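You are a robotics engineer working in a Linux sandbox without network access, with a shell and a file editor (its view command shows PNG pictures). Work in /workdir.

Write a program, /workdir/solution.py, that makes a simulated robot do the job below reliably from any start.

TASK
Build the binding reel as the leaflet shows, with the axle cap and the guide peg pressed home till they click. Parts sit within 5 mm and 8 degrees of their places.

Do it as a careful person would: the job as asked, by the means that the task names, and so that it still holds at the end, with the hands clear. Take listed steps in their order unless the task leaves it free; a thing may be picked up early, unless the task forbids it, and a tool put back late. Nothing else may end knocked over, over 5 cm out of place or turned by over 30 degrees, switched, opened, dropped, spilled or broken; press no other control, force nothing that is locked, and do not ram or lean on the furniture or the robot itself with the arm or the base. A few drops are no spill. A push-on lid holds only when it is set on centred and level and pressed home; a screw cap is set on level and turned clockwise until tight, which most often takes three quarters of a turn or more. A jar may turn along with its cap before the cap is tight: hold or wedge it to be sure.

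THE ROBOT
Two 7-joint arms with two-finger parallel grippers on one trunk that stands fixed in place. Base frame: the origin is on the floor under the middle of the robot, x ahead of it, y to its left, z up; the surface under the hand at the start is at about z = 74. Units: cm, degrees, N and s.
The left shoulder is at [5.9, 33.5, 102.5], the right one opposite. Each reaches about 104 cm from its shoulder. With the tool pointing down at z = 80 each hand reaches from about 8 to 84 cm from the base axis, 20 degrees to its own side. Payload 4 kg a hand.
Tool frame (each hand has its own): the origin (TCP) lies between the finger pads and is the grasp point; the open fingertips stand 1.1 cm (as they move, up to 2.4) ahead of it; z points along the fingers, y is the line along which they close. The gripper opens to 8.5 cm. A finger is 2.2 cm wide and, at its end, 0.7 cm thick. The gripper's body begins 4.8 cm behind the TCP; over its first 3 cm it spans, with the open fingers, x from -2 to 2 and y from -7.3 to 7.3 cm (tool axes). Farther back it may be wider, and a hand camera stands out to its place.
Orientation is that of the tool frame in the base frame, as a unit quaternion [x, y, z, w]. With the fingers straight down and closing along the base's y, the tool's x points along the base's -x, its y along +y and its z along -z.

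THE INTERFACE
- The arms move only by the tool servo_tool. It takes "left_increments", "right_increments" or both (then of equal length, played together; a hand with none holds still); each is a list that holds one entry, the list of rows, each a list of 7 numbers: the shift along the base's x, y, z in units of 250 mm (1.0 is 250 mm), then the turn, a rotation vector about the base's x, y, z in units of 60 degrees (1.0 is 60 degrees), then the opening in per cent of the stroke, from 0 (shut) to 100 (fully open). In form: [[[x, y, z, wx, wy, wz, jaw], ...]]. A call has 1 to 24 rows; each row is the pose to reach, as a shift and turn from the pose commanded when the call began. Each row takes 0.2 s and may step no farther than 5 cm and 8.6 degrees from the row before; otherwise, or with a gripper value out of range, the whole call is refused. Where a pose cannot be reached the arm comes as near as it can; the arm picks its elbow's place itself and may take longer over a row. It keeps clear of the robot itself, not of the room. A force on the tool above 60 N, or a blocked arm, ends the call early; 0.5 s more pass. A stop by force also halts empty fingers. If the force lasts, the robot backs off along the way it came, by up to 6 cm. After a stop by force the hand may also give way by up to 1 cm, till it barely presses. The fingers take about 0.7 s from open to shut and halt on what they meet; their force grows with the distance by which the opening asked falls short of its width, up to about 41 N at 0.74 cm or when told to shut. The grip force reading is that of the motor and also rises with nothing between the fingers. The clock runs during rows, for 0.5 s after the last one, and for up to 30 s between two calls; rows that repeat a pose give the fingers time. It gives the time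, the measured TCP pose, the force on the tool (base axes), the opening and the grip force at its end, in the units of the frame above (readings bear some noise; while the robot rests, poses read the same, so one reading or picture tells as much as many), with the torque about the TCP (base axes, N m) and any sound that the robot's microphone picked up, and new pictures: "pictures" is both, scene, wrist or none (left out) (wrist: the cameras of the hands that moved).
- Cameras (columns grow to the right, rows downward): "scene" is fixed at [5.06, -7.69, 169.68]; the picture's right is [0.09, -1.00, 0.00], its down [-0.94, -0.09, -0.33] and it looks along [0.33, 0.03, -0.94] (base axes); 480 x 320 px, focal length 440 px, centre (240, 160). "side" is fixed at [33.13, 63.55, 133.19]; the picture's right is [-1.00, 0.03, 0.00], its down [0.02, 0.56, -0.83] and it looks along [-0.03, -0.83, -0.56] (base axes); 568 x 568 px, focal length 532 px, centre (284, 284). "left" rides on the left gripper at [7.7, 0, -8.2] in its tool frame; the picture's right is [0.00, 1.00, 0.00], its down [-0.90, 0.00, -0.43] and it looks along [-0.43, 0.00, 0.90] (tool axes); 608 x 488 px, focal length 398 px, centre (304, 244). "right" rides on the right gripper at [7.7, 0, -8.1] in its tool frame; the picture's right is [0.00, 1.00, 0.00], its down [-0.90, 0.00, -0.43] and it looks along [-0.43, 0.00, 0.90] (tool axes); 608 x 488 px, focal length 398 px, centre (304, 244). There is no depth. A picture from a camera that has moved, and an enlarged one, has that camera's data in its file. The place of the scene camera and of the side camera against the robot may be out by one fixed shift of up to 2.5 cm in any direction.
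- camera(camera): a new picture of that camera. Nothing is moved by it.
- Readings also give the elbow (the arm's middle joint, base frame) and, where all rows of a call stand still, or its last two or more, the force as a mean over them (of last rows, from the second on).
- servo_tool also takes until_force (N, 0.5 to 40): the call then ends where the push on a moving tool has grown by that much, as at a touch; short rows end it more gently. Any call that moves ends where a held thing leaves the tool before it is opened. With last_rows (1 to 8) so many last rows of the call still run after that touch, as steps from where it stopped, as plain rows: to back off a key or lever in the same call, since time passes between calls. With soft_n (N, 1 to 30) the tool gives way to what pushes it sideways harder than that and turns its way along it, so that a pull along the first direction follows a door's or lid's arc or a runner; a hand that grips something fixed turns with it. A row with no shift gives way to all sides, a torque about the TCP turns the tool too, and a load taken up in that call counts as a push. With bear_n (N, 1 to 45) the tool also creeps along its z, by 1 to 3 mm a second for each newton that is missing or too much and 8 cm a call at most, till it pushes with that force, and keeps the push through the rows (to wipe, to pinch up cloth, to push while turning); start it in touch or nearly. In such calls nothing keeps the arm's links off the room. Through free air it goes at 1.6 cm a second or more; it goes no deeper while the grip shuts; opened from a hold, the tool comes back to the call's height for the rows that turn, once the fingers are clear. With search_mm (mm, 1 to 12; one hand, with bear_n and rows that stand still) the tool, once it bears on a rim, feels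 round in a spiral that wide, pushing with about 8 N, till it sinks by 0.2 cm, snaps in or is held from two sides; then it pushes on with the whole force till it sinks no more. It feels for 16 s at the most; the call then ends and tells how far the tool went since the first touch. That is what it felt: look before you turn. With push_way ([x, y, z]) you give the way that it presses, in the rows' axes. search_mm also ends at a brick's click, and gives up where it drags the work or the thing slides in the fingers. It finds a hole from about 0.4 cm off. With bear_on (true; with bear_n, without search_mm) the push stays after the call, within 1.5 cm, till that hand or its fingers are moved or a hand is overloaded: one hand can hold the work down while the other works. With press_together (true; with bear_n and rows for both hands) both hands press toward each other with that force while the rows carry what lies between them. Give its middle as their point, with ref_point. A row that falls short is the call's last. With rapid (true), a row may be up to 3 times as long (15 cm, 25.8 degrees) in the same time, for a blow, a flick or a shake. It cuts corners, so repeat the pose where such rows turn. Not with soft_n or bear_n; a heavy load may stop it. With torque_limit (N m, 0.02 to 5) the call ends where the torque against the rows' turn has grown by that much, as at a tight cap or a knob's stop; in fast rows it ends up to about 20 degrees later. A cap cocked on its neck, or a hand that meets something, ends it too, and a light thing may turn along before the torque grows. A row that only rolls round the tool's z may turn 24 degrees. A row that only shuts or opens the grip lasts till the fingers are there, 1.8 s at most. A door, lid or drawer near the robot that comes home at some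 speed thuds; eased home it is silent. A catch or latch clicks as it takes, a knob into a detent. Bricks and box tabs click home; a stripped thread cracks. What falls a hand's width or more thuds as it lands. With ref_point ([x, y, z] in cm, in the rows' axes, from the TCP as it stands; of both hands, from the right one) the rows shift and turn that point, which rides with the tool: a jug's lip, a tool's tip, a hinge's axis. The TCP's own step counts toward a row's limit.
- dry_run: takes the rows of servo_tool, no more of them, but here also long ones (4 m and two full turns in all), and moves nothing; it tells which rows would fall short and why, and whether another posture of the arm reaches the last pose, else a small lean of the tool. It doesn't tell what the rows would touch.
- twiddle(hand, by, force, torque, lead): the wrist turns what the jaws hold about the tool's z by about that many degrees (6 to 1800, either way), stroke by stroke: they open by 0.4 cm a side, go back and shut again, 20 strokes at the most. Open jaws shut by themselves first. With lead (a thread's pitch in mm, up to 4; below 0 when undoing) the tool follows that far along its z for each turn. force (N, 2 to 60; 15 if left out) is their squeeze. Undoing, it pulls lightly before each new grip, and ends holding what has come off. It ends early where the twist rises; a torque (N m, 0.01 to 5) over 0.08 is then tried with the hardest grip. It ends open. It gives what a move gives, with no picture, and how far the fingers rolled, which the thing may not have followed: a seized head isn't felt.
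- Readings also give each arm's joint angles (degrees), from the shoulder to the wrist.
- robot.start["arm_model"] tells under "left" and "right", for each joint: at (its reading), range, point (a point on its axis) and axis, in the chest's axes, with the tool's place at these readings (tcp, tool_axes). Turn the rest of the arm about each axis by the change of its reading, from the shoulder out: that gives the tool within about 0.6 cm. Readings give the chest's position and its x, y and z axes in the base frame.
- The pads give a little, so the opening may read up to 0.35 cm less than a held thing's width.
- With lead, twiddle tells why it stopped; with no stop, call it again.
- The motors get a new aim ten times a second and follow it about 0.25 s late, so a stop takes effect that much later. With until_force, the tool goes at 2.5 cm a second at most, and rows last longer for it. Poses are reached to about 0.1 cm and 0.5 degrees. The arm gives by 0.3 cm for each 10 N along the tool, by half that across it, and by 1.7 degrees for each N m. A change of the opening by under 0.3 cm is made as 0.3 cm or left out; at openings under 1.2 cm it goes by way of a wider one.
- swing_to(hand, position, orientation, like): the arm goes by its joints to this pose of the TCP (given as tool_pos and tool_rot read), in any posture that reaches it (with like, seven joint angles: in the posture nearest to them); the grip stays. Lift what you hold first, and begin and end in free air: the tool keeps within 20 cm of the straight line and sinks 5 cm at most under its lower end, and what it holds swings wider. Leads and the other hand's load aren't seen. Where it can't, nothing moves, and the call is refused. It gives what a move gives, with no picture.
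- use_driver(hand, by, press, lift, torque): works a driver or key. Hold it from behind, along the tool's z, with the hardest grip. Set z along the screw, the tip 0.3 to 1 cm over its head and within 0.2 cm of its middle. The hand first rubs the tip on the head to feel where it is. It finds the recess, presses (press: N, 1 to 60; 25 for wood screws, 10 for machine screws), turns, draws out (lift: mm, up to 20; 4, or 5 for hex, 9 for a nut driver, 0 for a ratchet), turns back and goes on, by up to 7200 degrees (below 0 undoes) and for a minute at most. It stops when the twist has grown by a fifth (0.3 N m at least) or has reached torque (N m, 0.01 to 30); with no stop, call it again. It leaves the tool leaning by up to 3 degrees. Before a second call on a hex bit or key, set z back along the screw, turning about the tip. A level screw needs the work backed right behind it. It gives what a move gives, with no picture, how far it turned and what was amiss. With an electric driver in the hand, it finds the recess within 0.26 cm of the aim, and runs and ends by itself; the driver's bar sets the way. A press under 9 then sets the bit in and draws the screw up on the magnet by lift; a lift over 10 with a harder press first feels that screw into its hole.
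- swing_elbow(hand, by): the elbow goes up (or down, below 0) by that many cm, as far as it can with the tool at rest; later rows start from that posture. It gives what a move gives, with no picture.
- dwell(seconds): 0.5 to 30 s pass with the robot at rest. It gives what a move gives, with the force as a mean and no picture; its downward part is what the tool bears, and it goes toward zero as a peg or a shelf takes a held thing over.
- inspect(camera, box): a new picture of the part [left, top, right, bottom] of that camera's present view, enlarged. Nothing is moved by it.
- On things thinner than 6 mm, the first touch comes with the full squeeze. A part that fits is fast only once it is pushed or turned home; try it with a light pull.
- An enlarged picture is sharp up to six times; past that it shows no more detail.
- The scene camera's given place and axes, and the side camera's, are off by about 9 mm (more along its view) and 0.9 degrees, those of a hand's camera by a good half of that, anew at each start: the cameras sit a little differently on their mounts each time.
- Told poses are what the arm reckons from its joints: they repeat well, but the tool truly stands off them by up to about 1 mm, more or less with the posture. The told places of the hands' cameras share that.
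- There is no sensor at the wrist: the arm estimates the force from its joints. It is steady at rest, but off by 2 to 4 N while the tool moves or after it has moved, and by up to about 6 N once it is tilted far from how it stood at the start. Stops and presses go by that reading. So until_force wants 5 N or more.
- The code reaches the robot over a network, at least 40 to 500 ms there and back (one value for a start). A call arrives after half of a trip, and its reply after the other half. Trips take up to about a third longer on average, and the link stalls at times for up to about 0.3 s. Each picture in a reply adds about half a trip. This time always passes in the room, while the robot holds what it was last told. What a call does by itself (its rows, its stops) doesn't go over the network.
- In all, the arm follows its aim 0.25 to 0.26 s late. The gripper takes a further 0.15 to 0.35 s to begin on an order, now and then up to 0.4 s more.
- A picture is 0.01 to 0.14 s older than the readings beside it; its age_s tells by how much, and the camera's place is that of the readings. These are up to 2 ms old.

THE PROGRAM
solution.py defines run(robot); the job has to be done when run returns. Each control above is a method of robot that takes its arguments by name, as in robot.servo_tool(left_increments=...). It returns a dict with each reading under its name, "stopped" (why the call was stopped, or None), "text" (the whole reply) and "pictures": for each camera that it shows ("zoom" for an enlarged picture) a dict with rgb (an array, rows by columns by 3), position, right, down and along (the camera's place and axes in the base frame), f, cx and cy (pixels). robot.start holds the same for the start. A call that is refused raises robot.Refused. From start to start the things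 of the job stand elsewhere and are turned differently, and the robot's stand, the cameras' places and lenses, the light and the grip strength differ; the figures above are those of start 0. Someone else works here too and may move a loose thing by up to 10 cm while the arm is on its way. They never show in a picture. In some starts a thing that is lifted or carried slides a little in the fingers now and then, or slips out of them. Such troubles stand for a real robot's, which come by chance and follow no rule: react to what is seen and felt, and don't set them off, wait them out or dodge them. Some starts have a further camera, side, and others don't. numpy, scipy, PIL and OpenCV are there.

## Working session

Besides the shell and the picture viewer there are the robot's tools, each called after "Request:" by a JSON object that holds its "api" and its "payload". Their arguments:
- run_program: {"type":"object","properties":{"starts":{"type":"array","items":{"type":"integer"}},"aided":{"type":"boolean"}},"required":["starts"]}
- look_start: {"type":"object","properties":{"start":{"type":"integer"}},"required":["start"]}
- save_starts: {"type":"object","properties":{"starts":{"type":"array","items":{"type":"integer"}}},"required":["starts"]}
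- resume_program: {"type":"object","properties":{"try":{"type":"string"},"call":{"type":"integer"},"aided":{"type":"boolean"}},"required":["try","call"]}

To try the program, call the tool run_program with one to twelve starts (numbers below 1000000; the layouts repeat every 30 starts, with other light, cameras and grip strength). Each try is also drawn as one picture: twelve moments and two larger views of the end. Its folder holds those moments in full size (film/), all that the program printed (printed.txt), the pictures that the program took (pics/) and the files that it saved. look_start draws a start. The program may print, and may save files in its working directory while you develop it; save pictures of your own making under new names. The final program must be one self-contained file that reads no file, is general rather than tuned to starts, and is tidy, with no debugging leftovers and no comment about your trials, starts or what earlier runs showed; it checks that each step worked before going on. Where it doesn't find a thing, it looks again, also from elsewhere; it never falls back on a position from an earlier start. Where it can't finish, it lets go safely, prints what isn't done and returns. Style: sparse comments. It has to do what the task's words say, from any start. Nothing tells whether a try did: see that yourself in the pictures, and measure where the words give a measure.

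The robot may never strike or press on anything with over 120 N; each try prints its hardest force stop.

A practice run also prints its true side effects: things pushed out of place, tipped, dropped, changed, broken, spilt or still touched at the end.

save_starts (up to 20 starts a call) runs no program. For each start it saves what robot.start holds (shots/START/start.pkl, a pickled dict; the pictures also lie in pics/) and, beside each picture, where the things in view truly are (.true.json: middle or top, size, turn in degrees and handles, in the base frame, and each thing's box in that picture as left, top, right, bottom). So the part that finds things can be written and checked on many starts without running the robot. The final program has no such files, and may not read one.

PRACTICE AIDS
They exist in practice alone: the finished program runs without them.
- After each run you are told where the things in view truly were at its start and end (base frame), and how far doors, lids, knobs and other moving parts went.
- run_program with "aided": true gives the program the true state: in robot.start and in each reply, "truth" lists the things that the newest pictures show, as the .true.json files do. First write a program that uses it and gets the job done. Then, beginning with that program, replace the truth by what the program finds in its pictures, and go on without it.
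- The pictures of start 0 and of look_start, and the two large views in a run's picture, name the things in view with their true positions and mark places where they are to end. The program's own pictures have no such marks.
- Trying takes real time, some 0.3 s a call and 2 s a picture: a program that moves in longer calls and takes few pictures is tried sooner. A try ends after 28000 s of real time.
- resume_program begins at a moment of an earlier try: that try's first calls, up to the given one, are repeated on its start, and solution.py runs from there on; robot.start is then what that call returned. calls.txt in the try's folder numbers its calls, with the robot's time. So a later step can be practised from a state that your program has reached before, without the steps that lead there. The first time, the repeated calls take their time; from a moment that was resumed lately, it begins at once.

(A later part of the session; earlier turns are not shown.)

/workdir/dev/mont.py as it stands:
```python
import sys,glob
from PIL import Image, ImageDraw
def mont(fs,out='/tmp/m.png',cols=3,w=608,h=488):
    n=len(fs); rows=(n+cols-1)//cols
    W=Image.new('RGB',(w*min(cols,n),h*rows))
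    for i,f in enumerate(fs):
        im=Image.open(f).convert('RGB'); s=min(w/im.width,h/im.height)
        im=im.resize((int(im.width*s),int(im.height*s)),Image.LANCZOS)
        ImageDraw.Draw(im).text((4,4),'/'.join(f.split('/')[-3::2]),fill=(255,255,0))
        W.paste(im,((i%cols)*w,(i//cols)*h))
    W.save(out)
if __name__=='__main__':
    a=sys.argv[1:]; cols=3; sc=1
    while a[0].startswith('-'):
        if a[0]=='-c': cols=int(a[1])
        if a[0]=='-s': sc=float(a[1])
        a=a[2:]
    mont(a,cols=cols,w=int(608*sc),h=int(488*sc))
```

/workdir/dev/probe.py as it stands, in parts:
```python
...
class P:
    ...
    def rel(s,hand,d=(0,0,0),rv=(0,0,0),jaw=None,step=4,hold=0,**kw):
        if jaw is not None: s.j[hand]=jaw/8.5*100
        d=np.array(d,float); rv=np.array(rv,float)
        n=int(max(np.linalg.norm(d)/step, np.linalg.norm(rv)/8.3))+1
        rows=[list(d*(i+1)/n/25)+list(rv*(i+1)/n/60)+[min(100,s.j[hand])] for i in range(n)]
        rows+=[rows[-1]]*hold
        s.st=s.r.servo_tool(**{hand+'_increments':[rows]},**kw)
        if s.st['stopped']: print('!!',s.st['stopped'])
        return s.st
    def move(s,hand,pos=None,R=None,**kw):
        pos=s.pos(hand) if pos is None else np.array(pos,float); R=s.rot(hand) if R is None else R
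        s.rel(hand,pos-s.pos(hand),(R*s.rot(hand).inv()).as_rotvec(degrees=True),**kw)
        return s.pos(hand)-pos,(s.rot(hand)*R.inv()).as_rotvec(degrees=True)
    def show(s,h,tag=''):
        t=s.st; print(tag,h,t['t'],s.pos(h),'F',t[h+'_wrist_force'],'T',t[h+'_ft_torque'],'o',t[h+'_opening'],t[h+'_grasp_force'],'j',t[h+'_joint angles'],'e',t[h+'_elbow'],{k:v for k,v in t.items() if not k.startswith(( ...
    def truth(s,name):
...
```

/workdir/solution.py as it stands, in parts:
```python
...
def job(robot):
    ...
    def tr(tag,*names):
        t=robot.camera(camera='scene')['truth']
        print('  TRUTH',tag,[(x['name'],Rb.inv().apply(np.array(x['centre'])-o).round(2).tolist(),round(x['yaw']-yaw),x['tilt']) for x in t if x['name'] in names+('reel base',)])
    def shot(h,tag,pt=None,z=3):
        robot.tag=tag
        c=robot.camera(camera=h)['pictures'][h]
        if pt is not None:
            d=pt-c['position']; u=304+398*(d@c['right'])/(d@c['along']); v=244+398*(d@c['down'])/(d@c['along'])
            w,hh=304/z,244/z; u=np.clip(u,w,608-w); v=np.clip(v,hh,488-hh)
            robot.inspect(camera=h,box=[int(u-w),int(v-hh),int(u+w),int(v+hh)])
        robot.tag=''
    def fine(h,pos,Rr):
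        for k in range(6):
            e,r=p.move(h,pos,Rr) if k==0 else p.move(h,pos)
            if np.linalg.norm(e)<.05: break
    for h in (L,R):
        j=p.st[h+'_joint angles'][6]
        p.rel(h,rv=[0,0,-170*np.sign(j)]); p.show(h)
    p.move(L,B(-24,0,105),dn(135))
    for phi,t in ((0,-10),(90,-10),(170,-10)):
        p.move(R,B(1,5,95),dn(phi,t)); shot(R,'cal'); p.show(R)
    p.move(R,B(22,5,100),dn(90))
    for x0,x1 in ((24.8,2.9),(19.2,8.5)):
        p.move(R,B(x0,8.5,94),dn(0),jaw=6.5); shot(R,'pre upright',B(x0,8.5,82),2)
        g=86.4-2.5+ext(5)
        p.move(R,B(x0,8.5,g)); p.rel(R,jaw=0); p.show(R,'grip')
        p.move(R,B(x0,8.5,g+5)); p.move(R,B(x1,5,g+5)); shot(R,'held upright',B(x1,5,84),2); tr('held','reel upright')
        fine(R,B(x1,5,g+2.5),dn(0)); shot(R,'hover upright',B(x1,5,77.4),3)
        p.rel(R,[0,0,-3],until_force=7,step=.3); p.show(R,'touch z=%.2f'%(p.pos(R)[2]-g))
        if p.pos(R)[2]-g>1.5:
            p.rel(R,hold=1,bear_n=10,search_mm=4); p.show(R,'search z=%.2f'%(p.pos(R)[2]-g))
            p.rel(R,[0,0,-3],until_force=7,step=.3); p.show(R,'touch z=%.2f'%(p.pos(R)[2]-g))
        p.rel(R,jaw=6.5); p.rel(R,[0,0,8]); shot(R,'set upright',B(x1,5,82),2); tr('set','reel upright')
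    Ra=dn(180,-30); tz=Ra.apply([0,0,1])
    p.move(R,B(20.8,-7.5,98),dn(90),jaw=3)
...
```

```bash
cd /workdir; d=$(ls -d runs/* | tail -1); cut -c1-330 $d/printed.txt | head -30; python3 dev/mont.py -c 4 -s 0.8 $d/pics/*zoom.png
```

```text
 left 3.0 [47.35 26.52 99.78] F [-1.5, 0.1, -0.9] T [0.02, -0.33, -0.05] o 8.53 0.1 j [-28.4, 72.5, -120.2, 93.2, 68.3, 117.5, 175.4] e [40.52, 53.29, 115.7] {}
 right 8.0 [ 49.26 -22.86  99.62] F [0.9, 0.5, -0.5] T [-0.02, 0.11, 0.0] o 8.53 0.0 j [3.5, 21.6, -13.5, 89.8, 5.2, 68.9, -8.2] e [21.3, -32.61, 141.71] {}
 right 12.2 [47.44 -2.88 95.1 ] F [0.9, 1.2, -2.0] T [-0.25, 0.11, -0.1] o 8.53 0.0 j [44.8, 36.3, 8.2, 73.8, 2.7, 76.3, -130.9] e [24.09, -15.79, 136.29] {}
 right 15.5 [47.31 -2.89 94.96] F [0.9, 0.6, -1.0] T [0.0, 0.05, -0.01] o 8.53 0.0 j [31.6, 28.0, -12.8, 89.9, 15.8, 56.7, -52.7] e [22.98, -23.2, 139.7] {}
 right 18.7 [47.42 -2.86 95.01] F [0.3, 2.0, -0.9] T [-0.14, -0.02, -0.05] o 8.53 0.1 j [6.4, 33.5, -40.5, 88.5, 17.7, 57.8, 29.0] e [28.82, -31.1, 137.79] {}
grip right 28.9 [ 49.97 -26.76  85.84] F [2.5, 2.1, 0.6] T [-0.22, 0.35, 0.13] o 5.0 28.2 j [8.8, 31.0, 1.3, 102.7, -0.9, 46.3, -99.0] e [27.48, -30.2, 138.52] {}
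  TRUTH held [('reel base', [0.94, 5.01, 76.1], 0, 0), ('reel upright', [7.46, 7.35, 78.6], 0, 80), ('reel upright', [3.04, 4.99, 85.7], 0, 3)]
!! stopped in row 7 (right hand): the force on the tool changed by as much as was asked; the commanded pose now lies on the row's line, as far along as the tool got
touch z=1.29 right 42.0 [47.34 -4.77 87.14] F [0.8, 0.2, 1.3] T [0.06, 0.04, -0.18] o 5.0 28.1 j [33.5, 35.9, -1.0, 90.2, 0.7, 54.0, -126.8] e [26.79, -19.8, 136.6] {'stopped in row 7 (right hand)': "the force on the tool changed by as much as was asked; the commanded pose now lies on the row's line, as far along as the tool got
  TRUTH set [('reel base', [0.94, 5.01, 76.1], 0, 0), ('reel upright', [7.46, 7.35, 78.5], 0, 81), ('reel upright', [-7.46, -3.21, 77.9], 270, 95)]
grip right 52.3 [ 50.21 -21.16  85.79] F [1.2, 1.1, -0.2] T [-0.08, 0.16, 0.01] o 0.0 22.2 j [15.5, 32.5, 0.9, 100.0, -0.7, 47.6, -106.2] e [27.91, -27.48, 137.99] {}
  TRUTH held [('reel base', [0.94, 5.01, 76.1], 0, 0), ('reel upright', [7.46, 7.35, 78.5], 0, 81), ('reel upright', [-7.46, -3.21, 77.9], 270, 95)]
touch z=-0.50 right 63.6 [ 47.13 -10.35  85.35] F [1.8, 0.4, -1.3] T [-0.03, 0.24, -0.08] o 0.0 22.9 j [28.4, 34.1, -0.2, 97.9, -0.2, 48.0, -120.7] e [27.0, -22.29, 137.3] {}
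  TRUTH set [('reel base', [0.94, 5.01, 76.1], 0, 0), ('reel upright', [7.46, 7.35, 78.5], 0, 81), ('reel upright', [-7.46, -3.21, 77.9], 270, 95)]
 right 76.3 [ 33.96 -27.13  89.48] F [1.3, 1.7, 0.6] T [-0.09, 0.2, -0.01] o 3.0 0.1 j [-43.5, 19.6, -29.3, 130.1, -29.7, 43.6, 126.5] e [15.59, -42.87, 142.19] {}
grip right 80.0 [ 34.12 -22.82  82.03] F [0.1, -0.5, 1.4] T [0.15, 0.02, -0.03] o 0.99 28.4 j [-35.6, 33.6, -33.2, 136.2, -35.7, 20.6, 128.6] e [24.29, -46.9, 137.7] {}
  TRUTH held [('reel base', [0.94, 5.01, 76.1], 0, 0), ('crank axle', [20.42, -7.48, 87.0], 5, 90)]
  TRUTH hover [('reel base', [0.94, 5.01, 76.1], 0, 0), ('reel upright', [7.15, 7.54, 78.7], 0, 79), ('reel upright', [-7.46, -3.21, 77.9], 270, 95), ('crank axle', [16.97, 4.5, 82.9], 23, 57)]
axle right 94.1 [ 46.74 -18.23  85.24] F [1.3, -1.2, -1.3] T [0.32, 0.12, 0.02] o 0.97 27.9 j [-19.8, 35.6, -26.8, 112.7, -25.9, 35.2, 107.4] e [28.61, -41.82, 136.91] {}
  TRUTH push [('reel base', [0.94, 5.01, 76.1], 0, 0), ('reel upright', [6.95, 7.53, 78.0], -11, 90), ('reel upright', [-7.46, -3.21, 77.9], 270, 95), ('crank axle', [14.37, 4.41, 82.9], 22, 52)]
axle right 97.0 [ 46.89 -15.85  85.35] F [1.4, -3.1, 1.3] T [0.38, 0.17, 0.05] o 0.97 27.4 j [-16.8, 35.7, -27.2, 112.5, -26.5, 33.6, 104.9] e [29.1, -40.59, 136.78] {}
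  TRUTH push [('reel base', [0.94, 5.01, 76.1], 0, 0), ('reel upright', [6.45, 7.62, 78.0], 260, 90), ('reel upright', [-7.46, -3.21, 77.9], 270, 95), ('crank axle', [12.06, 4.52, 83.0], 22, 51)]
!! stopped in row 7 (right hand): the force on the tool changed by as much as was asked; the commanded pose now lies on the row's line, as far along as the tool got
axle right 99.6 [ 46.93 -14.68  85.44] F [0.3, -0.6, 0.9] T [0.11, 0.05, -0.1] o 0.97 27.8 j [-15.5, 35.9, -27.4, 112.2, -26.7, 33.1, 103.6] e [29.39, -40.11, 136.71] {'stopped in row 7 (right hand)': "the force on the tool changed by as much as was asked; the commanded pose now lies on the row's line, as far along as the tool g
  TRUTH push [('reel base', [0.94, 5.01, 76.1], 0, 0), ('reel upright', [6.15, 7.6, 78.1], 200, 91), ('reel upright', [-7.46, -3.21, 77.9], 270, 95), ('crank axle', [10.87, 4.48, 83.1], 22, 51)]
  TRUTH released [('reel base', [0.94, 5.01, 76.1], 0, 0), ('reel upright', [5.75, 7.49, 78.0], -8, 90), ('reel upright', [-7.46, -3.21, 77.9], 270, 95), ('crank axle', [17.12, 16.62, 75.3], 192, 96)]
home right 113.1 [ 47.06 -13.99  87.02] F [1.6, -1.1, 0.7] T [0.22, 0.31, -0.06] o 0.0 22.7 j [-13.6, 33.8, -26.3, 110.9, -26.8, 35.7, 101.6] e [28.39, -39.0, 137.59] {}
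  TRUTH home [('reel base', [0.94, 5.01, 76.1], 0, 0), ('reel upright', [5.75, 7.49, 78.0], -8, 90), ('reel upright', [-7.46, -3.21, 77.9], 270, 95), ('crank axle', [17.12, 16.62, 75.3], 192, 96)]
```

View /tmp/m.png

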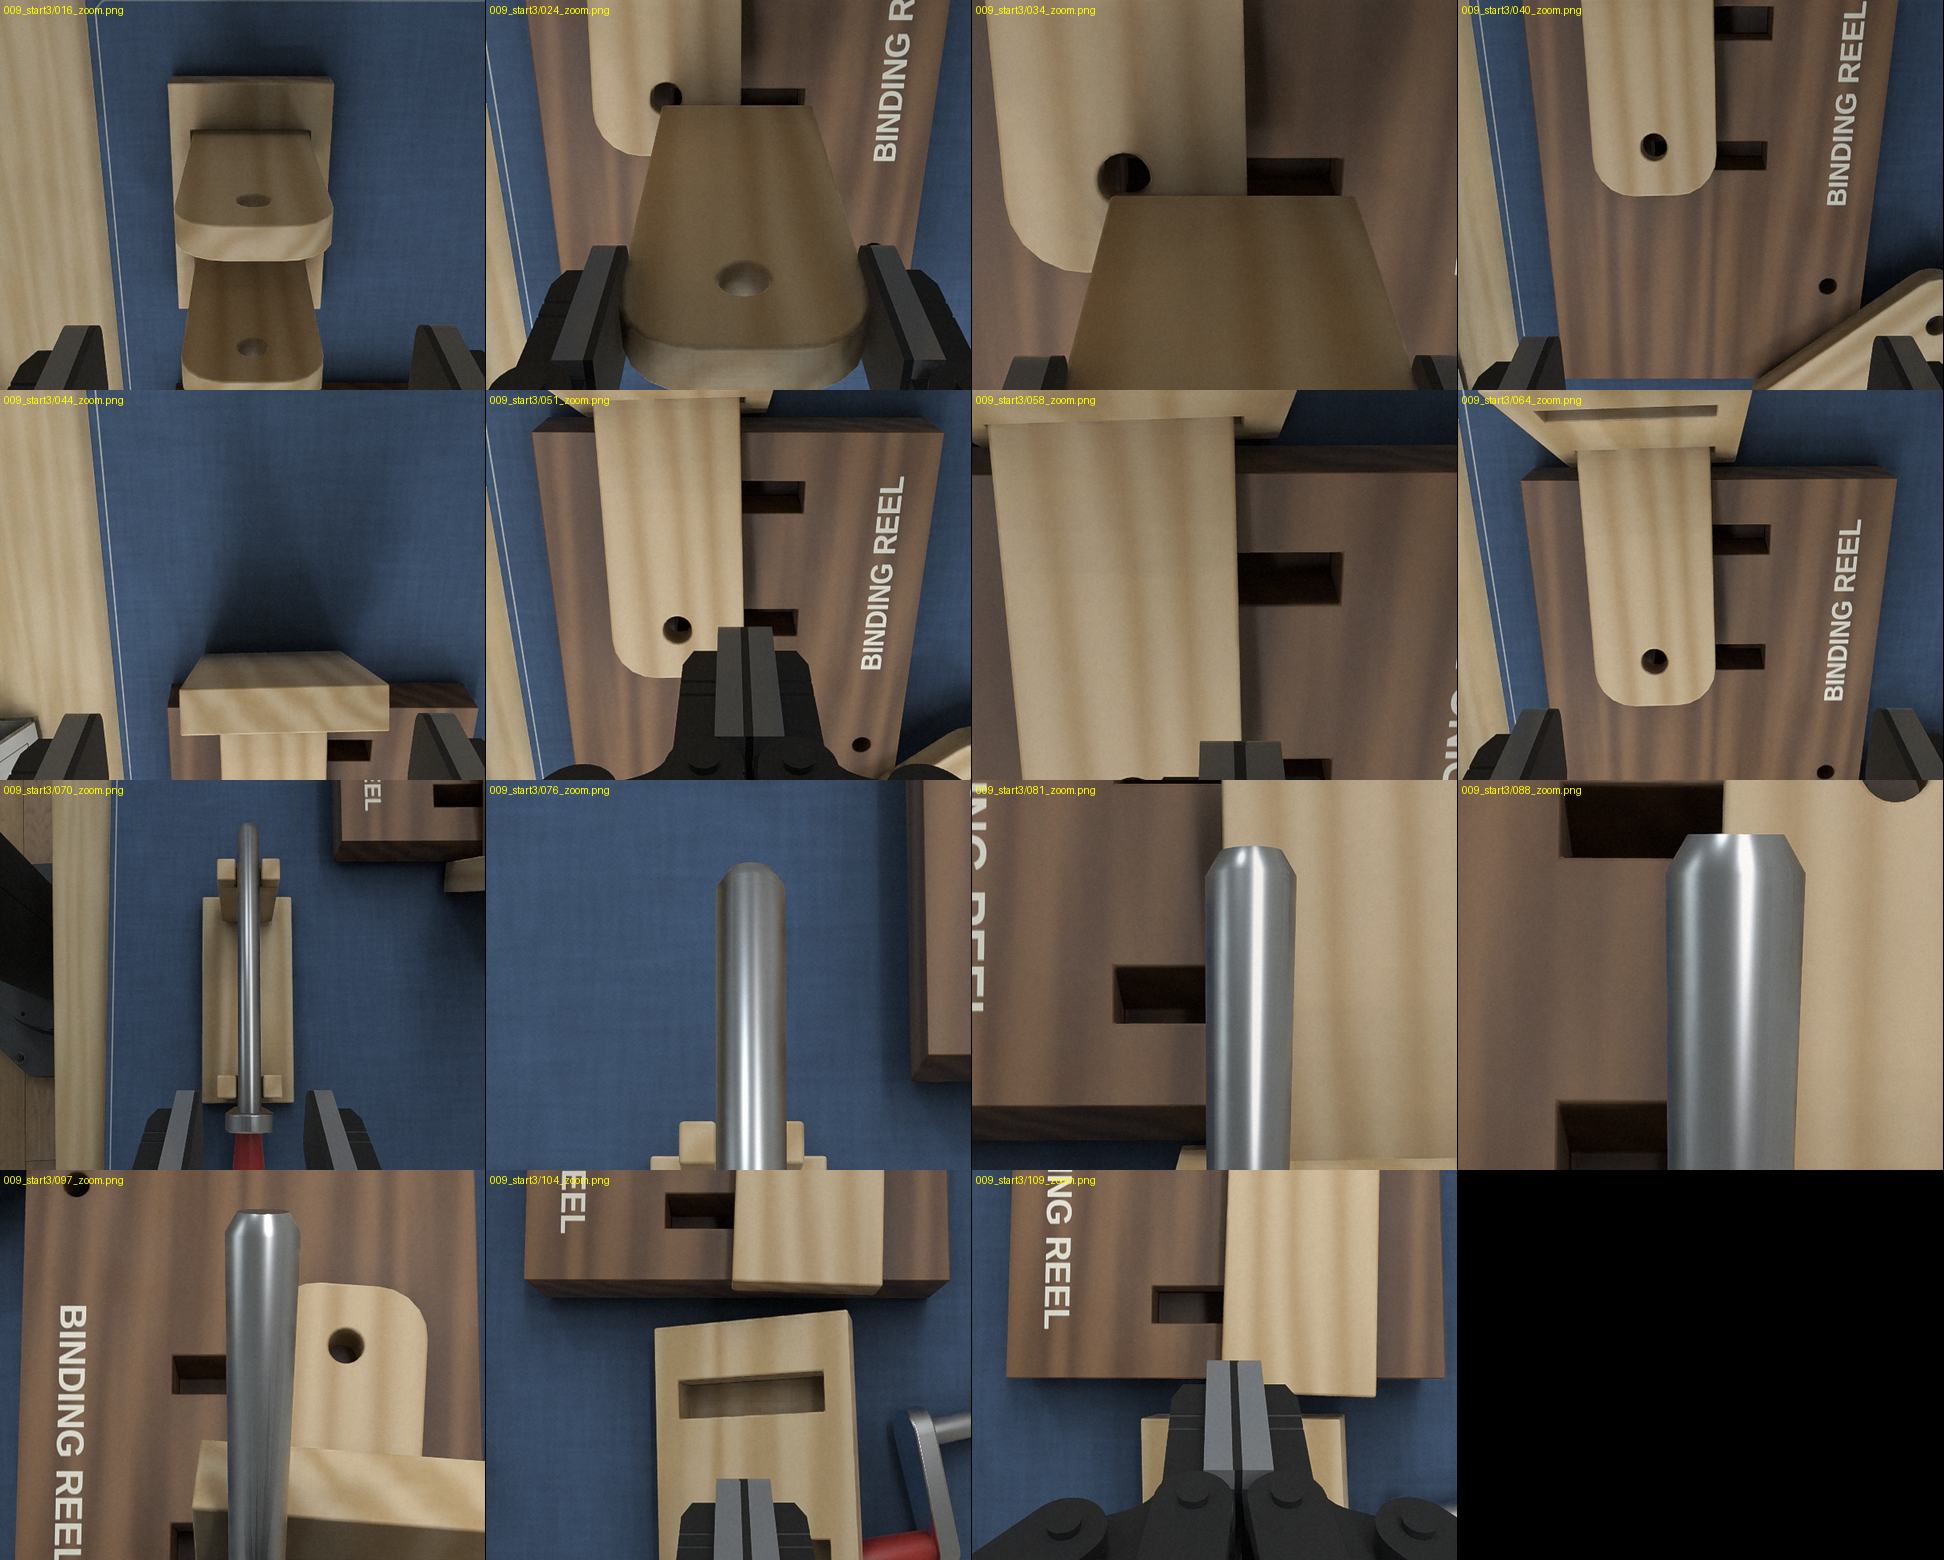

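```bash
cd /workdir; python3 - <<'E'
s=open('solution.py').read()
s=s.replace("p.rel(h,rv=[0,0,-170*np.sign(j)])","p.rel(h,rv=[0,0,(170 if h==L else -170)*np.sign(j)])")
s=s.replace("p.move(R,B(x0,8.5,g+5)); p.move(R,B(x1,5,g+5)); shot","p.move(R,B(x0,8.5,g+13)); p.move(R,B(x1,5,g+13)); p.move(R,B(x1,5,g+5)); shot")
s+='''
    p.rel(R,ux*.05)
    def slide(name,src,x1,phi,opening,up,half):
        Rg=dn(phi)
        p.move(L,src+Z*(up+13),Rg,jaw=opening); shot(L,'pre '+name,src,2.5)
        p.move(L,src+Z*up); p.rel(L,jaw=0); p.show(L,'grip')
        p.move(L,B(*Rb.inv().apply(src-o)[:2],92+up)); p.move(L,B(-11,5,92+up)); shot(L,'high '+name,B(-4,5,84.4),3)
        p.move(L,B(-11,5,84.4+up)); shot(L,'held '+name,B(-8,5,84.4),2.5); tr('held',name,'crank axle')
        fine(L,B(-4.2-half,5,84.4+up),Rg); shot(L,'hover '+name,B(-4-half,5,84.4),3); tr('hover',name,'crank axle')
        p.move(L,B(x1,5,84.4+up),until_force=8,step=.35); p.show(L,'slide'); p.show(R); tr('slid',name,'crank axle','reel upright')
        shot(L,'on '+name,B(x1,5,84.4),2.5)
    def leave(name,opening):
        p.rel(L,jaw=opening); p.rel(L,[0,0,8]); shot(L,'set '+name,B(-2,5,84.4),2.5); tr('set',name,'crank axle')
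    slide('reel disc',B(-19,8.5,79.65),2.0,90,2.2,5.4,.3); leave('reel disc',1.6)
    slide('coral binding roll',B(-24,-7.5,78.35),0.05,180,7.5,1.0,1.6); leave('coral binding roll',7)
    slide('reel disc',B(-23,8.5,79.65),-1.9,90,2.2,5.4,.3); leave('reel disc',1.6)
    slide('axle cap',B(-16,-7.5,76.77),-3.3,180,4.5,1.5,1.0)
    for k in range(6):
        p.rel(L,ux*.2,hold=2); p.show(L,'press'); p.show(R); tr('press','axle cap','crank axle')
        if 'click' in p.st['text']: print(p.st['text'][:200]); break
    p.rel(L,-ux*.3)
    leave('axle cap',4)
    p.rel(R,ux*2); p.rel(R,[0,0,10]); p.move(R,B(22,5,100),dn(90))
    src=B(-4,-9.5,82.6); Rg=dn(270)
    Rg=dn(180)
    p.move(L,src+Z*14,Rg,jaw=4); shot(L,'pre peg',src-Z*3,2.5)
    p.move(L,src+Z*.9); p.rel(L,jaw=0); p.show(L,'grip')
    p.rel(L,[0,0,4]); p.move(L,B(-8,-3,87.5));shot(L,'held peg',B(-8,-3,82),2.5)
'''
open('solution.py','w').write(s)
E
sed -i "s/{k:v for k,v in t.items() if not k.startswith(('left','right','chest'))/{k:v for k,v in t.items() if not k.startswith(('left','right','chest','stopped'))/; s/print('!!',s.st\['stopped'\])/print('!!',s.st['stopped'][:75])/" dev/probe.py
```

```text
(no output)
```

Request:
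{"api": "run_program", "payload": {"starts": [3], "aided": true}}

```text
start 3: the program ran to its end; ended at 260 s after 246 calls; force stops 0; side effects: reel guide is still touched; picture: runs/010_start3/film.png
truly, at the start (base frame, cm): reel base middle [47.4, -2.8, 76.1], turned -92.0 degrees; reel upright middle [50.2, -21.2, 80.8], turned -92.0 degrees; reel upright middle [50.0, -26.8, 80.8], turned -92.0 degrees; crank axle middle [34.2, -21.9, 79.0], turned -91.0 degrees; reel disc middle [51.8, 21.0, 79.6], turned 0.0 degrees; reel disc middle [51.6, 17.0, 79.6], turned 0.0 degrees; coral binding roll middle [35.8, 22.6, 78.3], turned 62.0 degrees; axle cap middle [35.5, 14.6, 76.8], turned 167.0 degrees; guide peg middle [33.1, 2.7, 79.0], turned -92.0 degrees; upright holder middle [50.1, -24.0, 75.6], turned -92.0 degrees; disc holder middle [51.7, 19.0, 76.1], turned -92.0 degrees; axle rest middle [34.2, -20.4, 78.0], turned -92.0 degrees; roll rest middle [35.7, 18.6, 75.3], turned -92.0 degrees; binding reel leaflet middle [71.6, 10.5, 87.3], turned -90.0 degrees; blue project board middle [42.4, -1.6, 74.4], turned -92.0 degrees; peg holder middle [33.1, 2.7, 75.8], turned -92.0 degrees
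truly, at the end (base frame, cm): reel base middle [47.4, -2.2, 76.1], turned -92.0 degrees; reel upright middle [43.9, -15.3, 75.4], turned -32.0 degrees; reel upright middle [47.3, -4.3, 81.0], turned -92.0 degrees; crank axle middle [45.5, -14.4, 77.0], turned 155.0 degrees; reel disc middle [47.5, 4.9, 77.7], turned -92.0 degrees; reel disc middle [47.6, -3.3, 81.8], turned 158.0 degrees; coral binding roll middle [47.3, -1.4, 80.1], turned -20.0 degrees; axle cap middle [39.1, 13.2, 76.0], turned -9.0 degrees; guide peg middle [39.7, 6.5, 82.9], turned -92.0 degrees; peg holder middle [33.0, 2.7, 75.8], turned -92.0 degrees; blue project board middle [42.4, -1.7, 74.4], turned -92.0 degrees; roll rest middle [35.6, 18.6, 75.3], turned -93.0 degrees; disc holder middle [51.7, 19.0, 76.1], turned -92.0 degrees; upright holder middle [50.1, -24.0, 75.6], turned -92.0 degrees; axle rest middle [34.2, -20.4, 78.0], turned -92.0 degrees; binding reel leaflet middle [71.6, 10.5, 87.3], turned -90.0 degrees
233.4 [ 46.96 -13.97  87.06] F [2.2, 0.5, -0.3] T [0.18, 0.3, 0.14] o 0.0 22.5 j [-15.0, 34.1, -28.3, 111.1, -25.2, 35.1, 100.0] e [28.41, -39.6, 137.5] {}
  TRUTH press [('reel base', [0.34, 4.99, 76.1], 0, 0), ('crank axle', [12.6, 3.54, 77.0], 247, 85), ('axle cap', [-2.96, 4.96, 84.9], 1, 86)]
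press left 235.2 [47.56  0.84 85.92] F [-1.5, 0.9, 0.7] T [0.08, -0.2, -0.13] o 2.28 27.9 j [49.0, 40.3, 19.0, 85.7, -14.5, 56.6, -114.0] e [24.4, 12.7, 134.39] {}
 right 235.2 [ 46.97 -13.97  87.06] F [2.1, 0.6, -0.3] T [0.18, 0.3, 0.13] o 0.0 22.4 j [-15.0, 34.1, -28.3, 111.1, -25.2, 35.1, 100.0] e [28.41, -39.6, 137.5] {}
  TRUTH press [('reel base', [0.34, 4.99, 76.1], 0, 0), ('crank axle', [12.6, 3.54, 77.0], 247, 85), ('axle cap', [-2.76, 4.97, 84.9], 0, 86)]
press left 236.9 [47.47  0.59 85.92] F [-1.1, 0.2, 1.5] T [0.26, -0.08, -0.2] o 2.28 27.4 j [49.2, 40.4, 19.0, 85.6, -14.5, 56.6, -114.2] e [24.39, 12.62, 134.4] {}
 right 236.9 [ 46.97 -13.97  87.06] F [2.2, 0.6, -0.4] T [0.19, 0.28, 0.14] o 0.0 22.9 j [-15.0, 34.1, -28.3, 111.1, -25.2, 35.1, 100.0] e [28.41, -39.6, 137.5] {}
  TRUTH press [('reel base', [0.34, 4.99, 76.1], 0, 0), ('crank axle', [12.6, 3.54, 77.0], 247, 85), ('axle cap', [-2.56, 4.88, 84.9], 0, 86)]
press left 238.6 [47.48  0.4  85.9 ] F [-1.7, 0.5, 1.2] T [0.18, -0.22, -0.19] o 2.28 27.7 j [49.3, 40.6, 19.0, 85.2, -14.5, 56.8, -114.4] e [24.38, 12.49, 134.29] {}
 right 238.6 [ 46.97 -13.97  87.06] F [2.3, 0.6, -0.3] T [0.17, 0.31, 0.15] o 0.0 22.4 j [-15.0, 34.1, -28.3, 111.1, -25.2, 35.1, 100.0] e [28.41, -39.6, 137.5] {}
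  TRUTH press [('reel base', [0.34, 4.99, 76.1], 0, 0), ('crank axle', [12.6, 3.54, 77.0], 247, 85), ('axle cap', [-2.26, 4.89, 84.9], 0, 86)]
press left 240.4 [47.48  0.25 85.92] F [-0.5, 0.3, 1.0] T [0.17, -0.17, -0.17] o 2.28 28.3 j [49.5, 40.7, 19.0, 85.1, -14.5, 56.9, -114.6] e [24.41, 12.41, 134.2] {}
 right 240.4 [ 46.97 -13.97  87.06] F [2.3, 0.6, -0.3] T [0.18, 0.31, 0.16] o 0.0 22.5 j [-15.0, 34.1, -28.3, 111.1, -25.2, 35.1, 100.0] e [28.41, -39.6, 137.5] {}
  TRUTH press [('reel base', [0.34, 4.99, 76.1], 0, 0), ('crank axle', [12.6, 3.54, 77.0], 247, 85), ('axle cap', [-2.16, 4.89, 84.9], 0, 86)]
  TRUTH set [('reel base', [0.34, 4.99, 76.1], 0, 0), ('crank axle', [12.6, 3.54, 77.0], 247, 85), ('axle cap', [-14.74, -3.88, 76.0], 83, 90)]
grip left 257.1 [33.13  2.64 83.49] F [-2.4, -1.3, -1.0] T [0.17, -0.52, -0.16] o 1.81 28.0 j [60.5, 30.3, 17.2, 111.8, -13.2, 39.7, -123.3] e [17.01, 14.6, 138.71] {}
```

```bash
cd /workdir; d=$(ls -d runs/* | tail -1); sed -E "s/ j \[[^]]*\]//; s/ T \[[^]]*\]//; s/'reel base', /B/; s/'reel upright', /U/g; s/'crank axle', /A/; s/'reel disc', /D/g" $d/printed.txt | cut -c1-260 | head -90; python3 dev/mont.py -c 6 -s 0.52 $d/pics/*zoom.png
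```

```text
 left 4.9 [47.41 26.55 99.86] F [-1.7, -0.2, -0.6] o 8.53 0.1 e [18.61, 30.71, 142.59] {}
 right 9.9 [ 49.23 -22.89  99.65] F [-0.3, 0.5, -1.8] o 8.53 0.0 e [21.4, -32.61, 141.61] {}
 right 15.4 [47.45 -2.78 95.08] F [1.1, -0.5, 0.4] o 8.53 0.0 e [24.41, -15.6, 136.1] {}
 right 18.7 [47.33 -2.87 94.97] F [1.2, 0.2, -1.4] o 8.53 0.1 e [22.99, -23.31, 139.69] {}
 right 21.8 [47.42 -2.87 95.05] F [1.3, 0.9, 0.1] o 8.53 0.1 e [28.9, -31.19, 137.71] {}
grip right 32.2 [ 50.06 -26.74  85.88] F [-0.2, 0.8, -0.8] o 5.0 28.1 e [27.58, -30.31, 138.51] {}
  TRUTH held [(B[0.94, 5.01, 76.1], 0, 0), (U[19.22, 8.49, 80.8], 0, 0), (U[2.84, 4.98, 85.8], 0, 0)]
!! stopped in row 11 (right hand): the force on the tool changed by as much as
touch z=0.24 right 49.0 [47.31 -4.74 86.09] F [2.3, 1.0, 2.2] o 5.0 27.6 e [27.61, -19.9, 136.19] {}
  TRUTH set [(B[0.94, 5.01, 76.1], 0, 0), (U[19.22, 8.49, 80.8], 0, 0), (U[2.94, 4.98, 81.0], 0, 0)]
grip right 59.4 [ 50.25 -21.07  85.81] F [-0.9, 1.0, -0.4] o 5.0 27.6 e [27.91, -27.8, 138.0] {}
!! stopped in row 4 (right hand): the held thing left the tool; the commanded 
  TRUTH held [(B[0.94, 5.01, 76.1], 0, 0), (U[13.96, 1.89, 76.2], 180, 91), (U[2.94, 4.98, 81.0], 0, 0)]
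touch z=-0.52 right 70.5 [ 47.08 -10.37  85.33] F [1.8, -0.3, -1.1] o 0.0 22.7 e [27.0, -22.3, 137.39] {}
  TRUTH set [(B[0.94, 5.01, 76.1], 0, 0), (U[13.96, 1.89, 76.2], 180, 91), (U[2.94, 4.98, 81.0], 0, 0)]
 right 81.5 [ 33.97 -27.19  89.58] F [0.7, 2.5, -1.4] o 3.04 0.1 e [15.3, -43.3, 142.2] {}
grip right 85.0 [ 34.05 -22.77  82.  ] F [1.2, 1.0, 0.1] o 0.99 27.7 e [24.39, -47.81, 137.33] {}
  TRUTH held [(B[0.94, 5.01, 76.1], 0, 0), (A[20.52, -7.57, 87.1], -85, 90)]
  TRUTH hover [(B[0.94, 5.01, 76.1], 0, 0), (U[13.96, 1.89, 76.2], 180, 91), (U[2.94, 4.98, 81.0], 0, 0), (A[17.95, 5.04, 82.5], 239, 90)]
axle right 100.4 [ 46.81 -18.24  85.43] F [1.3, -1.6, -2.0] o 0.99 27.7 e [28.61, -42.29, 136.69] {}
  TRUTH push [(B[0.94, 5.01, 76.1], 0, 0), (U[13.96, 1.89, 76.2], 180, 91), (U[2.94, 4.98, 81.0], 0, 0), (A[15.45, 5.05, 82.5], 240, 90)]
axle right 103.4 [ 46.88 -15.87  85.43] F [1.1, -1.2, -1.7] o 0.99 27.5 e [29.09, -40.99, 136.7] {}
  TRUTH push [(B[0.94, 5.01, 76.1], 0, 0), (U[13.96, 1.89, 76.2], 180, 91), (U[2.94, 4.98, 81.0], 0, 0), (A[13.15, 4.96, 82.5], 240, 90)]
axle right 106.3 [ 47.04 -13.64  85.41] F [0.7, -4.4, -1.6] o 0.99 27.8 e [29.69, -39.71, 136.6] {}
  TRUTH push [(B[0.24, 4.98, 76.1], 0, 0), (U[13.96, 1.89, 76.2], 180, 91), (U[2.04, 4.95, 81.0], 0, 3), (A[10.84, 5.08, 82.5], 239, 90)]
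  TRUTH released [(B[0.24, 4.98, 76.1], 0, 0), (U[13.56, 1.98, 75.4], 65, 90), (U[2.24, 4.96, 81.0], 0, 0), (A[12.6, 3.54, 77.0], 247, 85)]
home right 120.3 [ 46.95 -13.95  87.07] F [-1.3, -0.7, -1.2] o 0.0 22.4 e [28.41, -39.61, 137.5] {}
  TRUTH home [(B[0.24, 4.98, 76.1], 0, 0), (U[13.56, 1.98, 75.4], 65, 90), (U[2.24, 4.96, 81.0], 0, 0), (A[12.6, 3.54, 77.0], 247, 85)]
grip left 128.3 [51.56 17.01 85.12] F [-2.3, 0.6, -0.5] o 0.6 27.3 e [29.11, 25.03, 136.67] {}
  TRUTH held [(B[0.24, 4.98, 76.1], 0, 0), (A[12.6, 3.54, 77.0], 247, 85), (D[-23.01, 8.52, 79.6], 147, 90), (D[-10.97, 5.17, 84.3], 6, 90)]
  TRUTH hover [(B[0.24, 4.98, 76.1], 0, 0), (A[12.6, 3.54, 77.0], 247, 85), (D[-23.01, 8.52, 79.6], 147, 90), (D[-4.56, 5.0, 84.4], 76, 90)]
slide left 145.9 [47.38 -3.68 89.75] F [0.1, 1.8, 0.6] o 0.6 27.0 e [26.71, 15.08, 134.39] {}
 right 145.9 [ 46.95 -13.96  87.08] F [-0.3, 0.5, -0.6] o 0.0 22.6 e [28.41, -39.61, 137.5] {}
  TRUTH slid [(B[0.24, 4.98, 76.1], 0, 0), (U[13.56, 1.98, 75.4], 59, 90), (U[2.44, 4.97, 81.0], 0, 2), (A[12.6, 3.54, 77.0], 247, 85), (D[-23.01, 8.52, 79.6], 147, 90), (D[1.64, 5.04, 84.3], 12, 88)]
  TRUTH set [(B[0.24, 4.98, 76.1], 0, 0), (A[12.6, 3.54, 77.0], 247, 85), (D[-23.01, 8.52, 79.6], 147, 90), (D[0.82, 5.61, 81.9], 32, 79)]
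grip left 157.9 [35.88 22.62 79.38] F [-1.4, -0.6, -0.8] o 5.47 27.8 e [23.8, 23.3, 139.31] {}
  TRUTH held [(B[0.24, 4.98, 76.1], 0, 0), (A[12.6, 3.54, 77.0], 247, 85), ('coral binding roll', [-11.07, 4.96, 84.4], 267, 90)]
  TRUTH hover [(B[0.24, 4.98, 76.1], 0, 0), (A[12.6, 3.54, 77.0], 247, 85), ('coral binding roll', [-5.86, 4.96, 84.4], -55, 90)]
slide left 175.8 [47.46 -1.66 85.44] F [-1.5, 4.6, 0.3] o 5.47 27.2 e [24.38, 11.1, 133.32] {}
 right 175.8 [ 46.95 -13.96  87.08] F [-0.1, -0.7, -0.6] o 0.0 22.8 e [28.41, -39.61, 137.5] {}
  TRUTH slid [(B[0.24, 4.98, 76.1], 0, 0), (U[13.56, 1.98, 75.4], 57, 90), (U[2.54, 4.97, 81.0], 0, 3), (A[12.6, 3.54, 77.0], 247, 85), ('coral binding roll', [-0.16, 4.97, 84.4], -13, 89)]
  TRUTH set [(B[0.24, 4.98, 76.1], 0, 0), (A[12.6, 3.54, 77.0], 247, 85), ('coral binding roll', [-1.26, 4.83, 80.2], 99, 90)]
grip left 188.2 [51.77 20.99 85.01] F [-1.8, -0.9, -1.1] o 0.6 27.0 e [29.19, 27.09, 137.09] {}
  TRUTH held [(B[0.24, 4.98, 76.1], 0, 0), (A[12.6, 3.54, 77.0], 247, 85), (D[-10.97, 4.97, 84.1], 19, 90), (D[1.33, 5.22, 81.8], 86, 90)]
  TRUTH hover [(B[0.24, 4.98, 76.1], 0, 0), (A[12.6, 3.54, 77.0], 247, 85), (D[-4.46, 5.01, 84.1], 100, 90), (D[1.33, 5.22, 81.8], 86, 90)]
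slide left 202.2 [47.51  0.13 89.83] F [-1.0, 3.3, 0.3] o 0.6 27.5 e [26.5, 17.59, 135.91] {}
 right 202.2 [ 46.96 -13.97  87.07] F [2.0, -0.8, 0.2] o 0.0 22.8 e [28.41, -39.61, 137.5] {}
  TRUTH slid [(B[0.34, 4.99, 76.1], 0, 0), (U[13.56, 1.98, 75.4], 59, 90), (U[2.44, 4.97, 81.0], 0, 2), (A[12.6, 3.54, 77.0], 247, 85), (D[-2.06, 5.0, 84.0], 5, 88), (D[1.63, 5.24, 81.8], 0, 88)]
  TRUTH set [(B[0.34, 4.99, 76.1], 0, 0), (A[12.6, 3.54, 77.0], 247, 85), (D[-2.66, 4.88, 81.8], 0, 78), (D[1.43, 5.23, 81.8], 34, 90)]
grip left 213.9 [35.54 14.61 78.25] F [-1.0, 0.1, -0.3] o 2.32 27.3 e [23.5, 18.49, 137.91] {}
  TRUTH held [(B[0.34, 4.99, 76.1], 0, 0), (A[12.6, 3.54, 77.0], 247, 85), ('axle cap', [-11.07, 4.96, 84.9], 3, 86)]
  TRUTH hover [(B[0.34, 4.99, 76.1], 0, 0), (A[12.6, 3.54, 77.0], 247, 85), ('axle cap', [-5.26, 4.98, 84.9], 0, 86)]
slide left 229.2 [47.51  1.49 85.93] F [-0.7, 2.4, 1.3] o 2.28 28.0 e [24.41, 13.0, 134.6] {}
 right 229.2 [ 46.97 -13.97  87.07] F [2.2, 0.6, -0.3] o 0.0 22.2 e [28.41, -39.6, 137.5] {}
  TRUTH slid [(B[0.34, 4.99, 76.1], 0, 0), (U[13.56, 1.98, 75.4], 59, 90), (U[2.44, 4.97, 81.0], 0, 2), (A[12.6, 3.54, 77.0], 247, 85), ('axle cap', [-3.36, 4.95, 84.9], -1, 86)]
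press left 231.6 [47.48  1.16 85.93] F [-0.9, 0.6, 1.4] o 2.28 27.9 e [24.41, 12.9, 134.5] {}
 right 231.6 [ 46.96 -13.97  87.07] F [2.2, 0.6, -0.3] o 0.0 22.9 e [28.41, -39.6, 137.5] {}
  TRUTH press [(B[0.34, 4.99, 76.1], 0, 0), (A[12.6, 3.54, 77.0], 247, 85), ('axle cap', [-3.06, 4.96, 84.9], 1, 86)]
press left 233.4 [47.54  1.06 85.89] F [-1.5, 0.8, 1.1] o 2.28 27.7 e [24.4, 12.81, 134.5] {}
 right 233.4 [ 46.96 -13.97  87.06] F [2.2, 0.5, -0.3] o 0.0 22.5 e [28.41, -39.6, 137.5] {}
  TRUTH press [(B[0.34, 4.99, 76.1], 0, 0), (A[12.6, 3.54, 77.0], 247, 85), ('axle cap', [-2.96, 4.96, 84.9], 1, 86)]
press left 235.2 [47.56  0.84 85.92] F [-1.5, 0.9, 0.7] o 2.28 27.9 e [24.4, 12.7, 134.39] {}
 right 235.2 [ 46.97 -13.97  87.06] F [2.1, 0.6, -0.3] o 0.0 22.4 e [28.41, -39.6, 137.5] {}
  TRUTH press [(B[0.34, 4.99, 76.1], 0, 0), (A[12.6, 3.54, 77.0], 247, 85), ('axle cap', [-2.76, 4.97, 84.9], 0, 86)]
press left 236.9 [47.47  0.59 85.92] F [-1.1, 0.2, 1.5] o 2.28 27.4 e [24.39, 12.62, 134.4] {}
 right 236.9 [ 46.97 -13.97  87.06] F [2.2, 0.6, -0.4] o 0.0 22.9 e [28.41, -39.6, 137.5] {}
  TRUTH press [(B[0.34, 4.99, 76.1], 0, 0), (A[12.6, 3.54, 77.0], 247, 85), ('axle cap', [-2.56, 4.88, 84.9], 0, 86)]
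press left 238.6 [47.48  0.4  85.9 ] F [-1.7, 0.5, 1.2] o 2.28 27.7 e [24.38, 12.49, 134.29] {}
 right 238.6 [ 46.97 -13.97  87.06] F [2.3, 0.6, -0.3] o 0.0 22.4 e [28.41, -39.6, 137.5] {}
  TRUTH press [(B[0.34, 4.99, 76.1], 0, 0), (A[12.6, 3.54, 77.0], 247, 85), ('axle cap', [-2.26, 4.89, 84.9], 0, 86)]
press left 240.4 [47.48  0.25 85.92] F [-0.5, 0.3, 1.0] o 2.28 28.3 e [24.41, 12.41, 134.2] {}
 right 240.4 [ 46.97 -13.97  87.06] F [2.3, 0.6, -0.3] o 0.0 22.5 e [28.41, -39.6, 137.5] {}
  TRUTH press [(B[0.34, 4.99, 76.1], 0, 0), (A[12.6, 3.54, 77.0], 247, 85), ('axle cap', [-2.16, 4.89, 84.9], 0, 86)]
  TRUTH set [(B[0.34, 4.99, 76.1], 0, 0), (A[12.6, 3.54, 77.0], 247, 85), ('axle cap', [-14.74, -3.88, 76.0], 83, 90)]
grip left 257.1 [33.13  2.64 83.49] F [-2.4, -1.3, -1.0] o 1.81 28.0 e [17.01, 14.6, 138.71] {}
```

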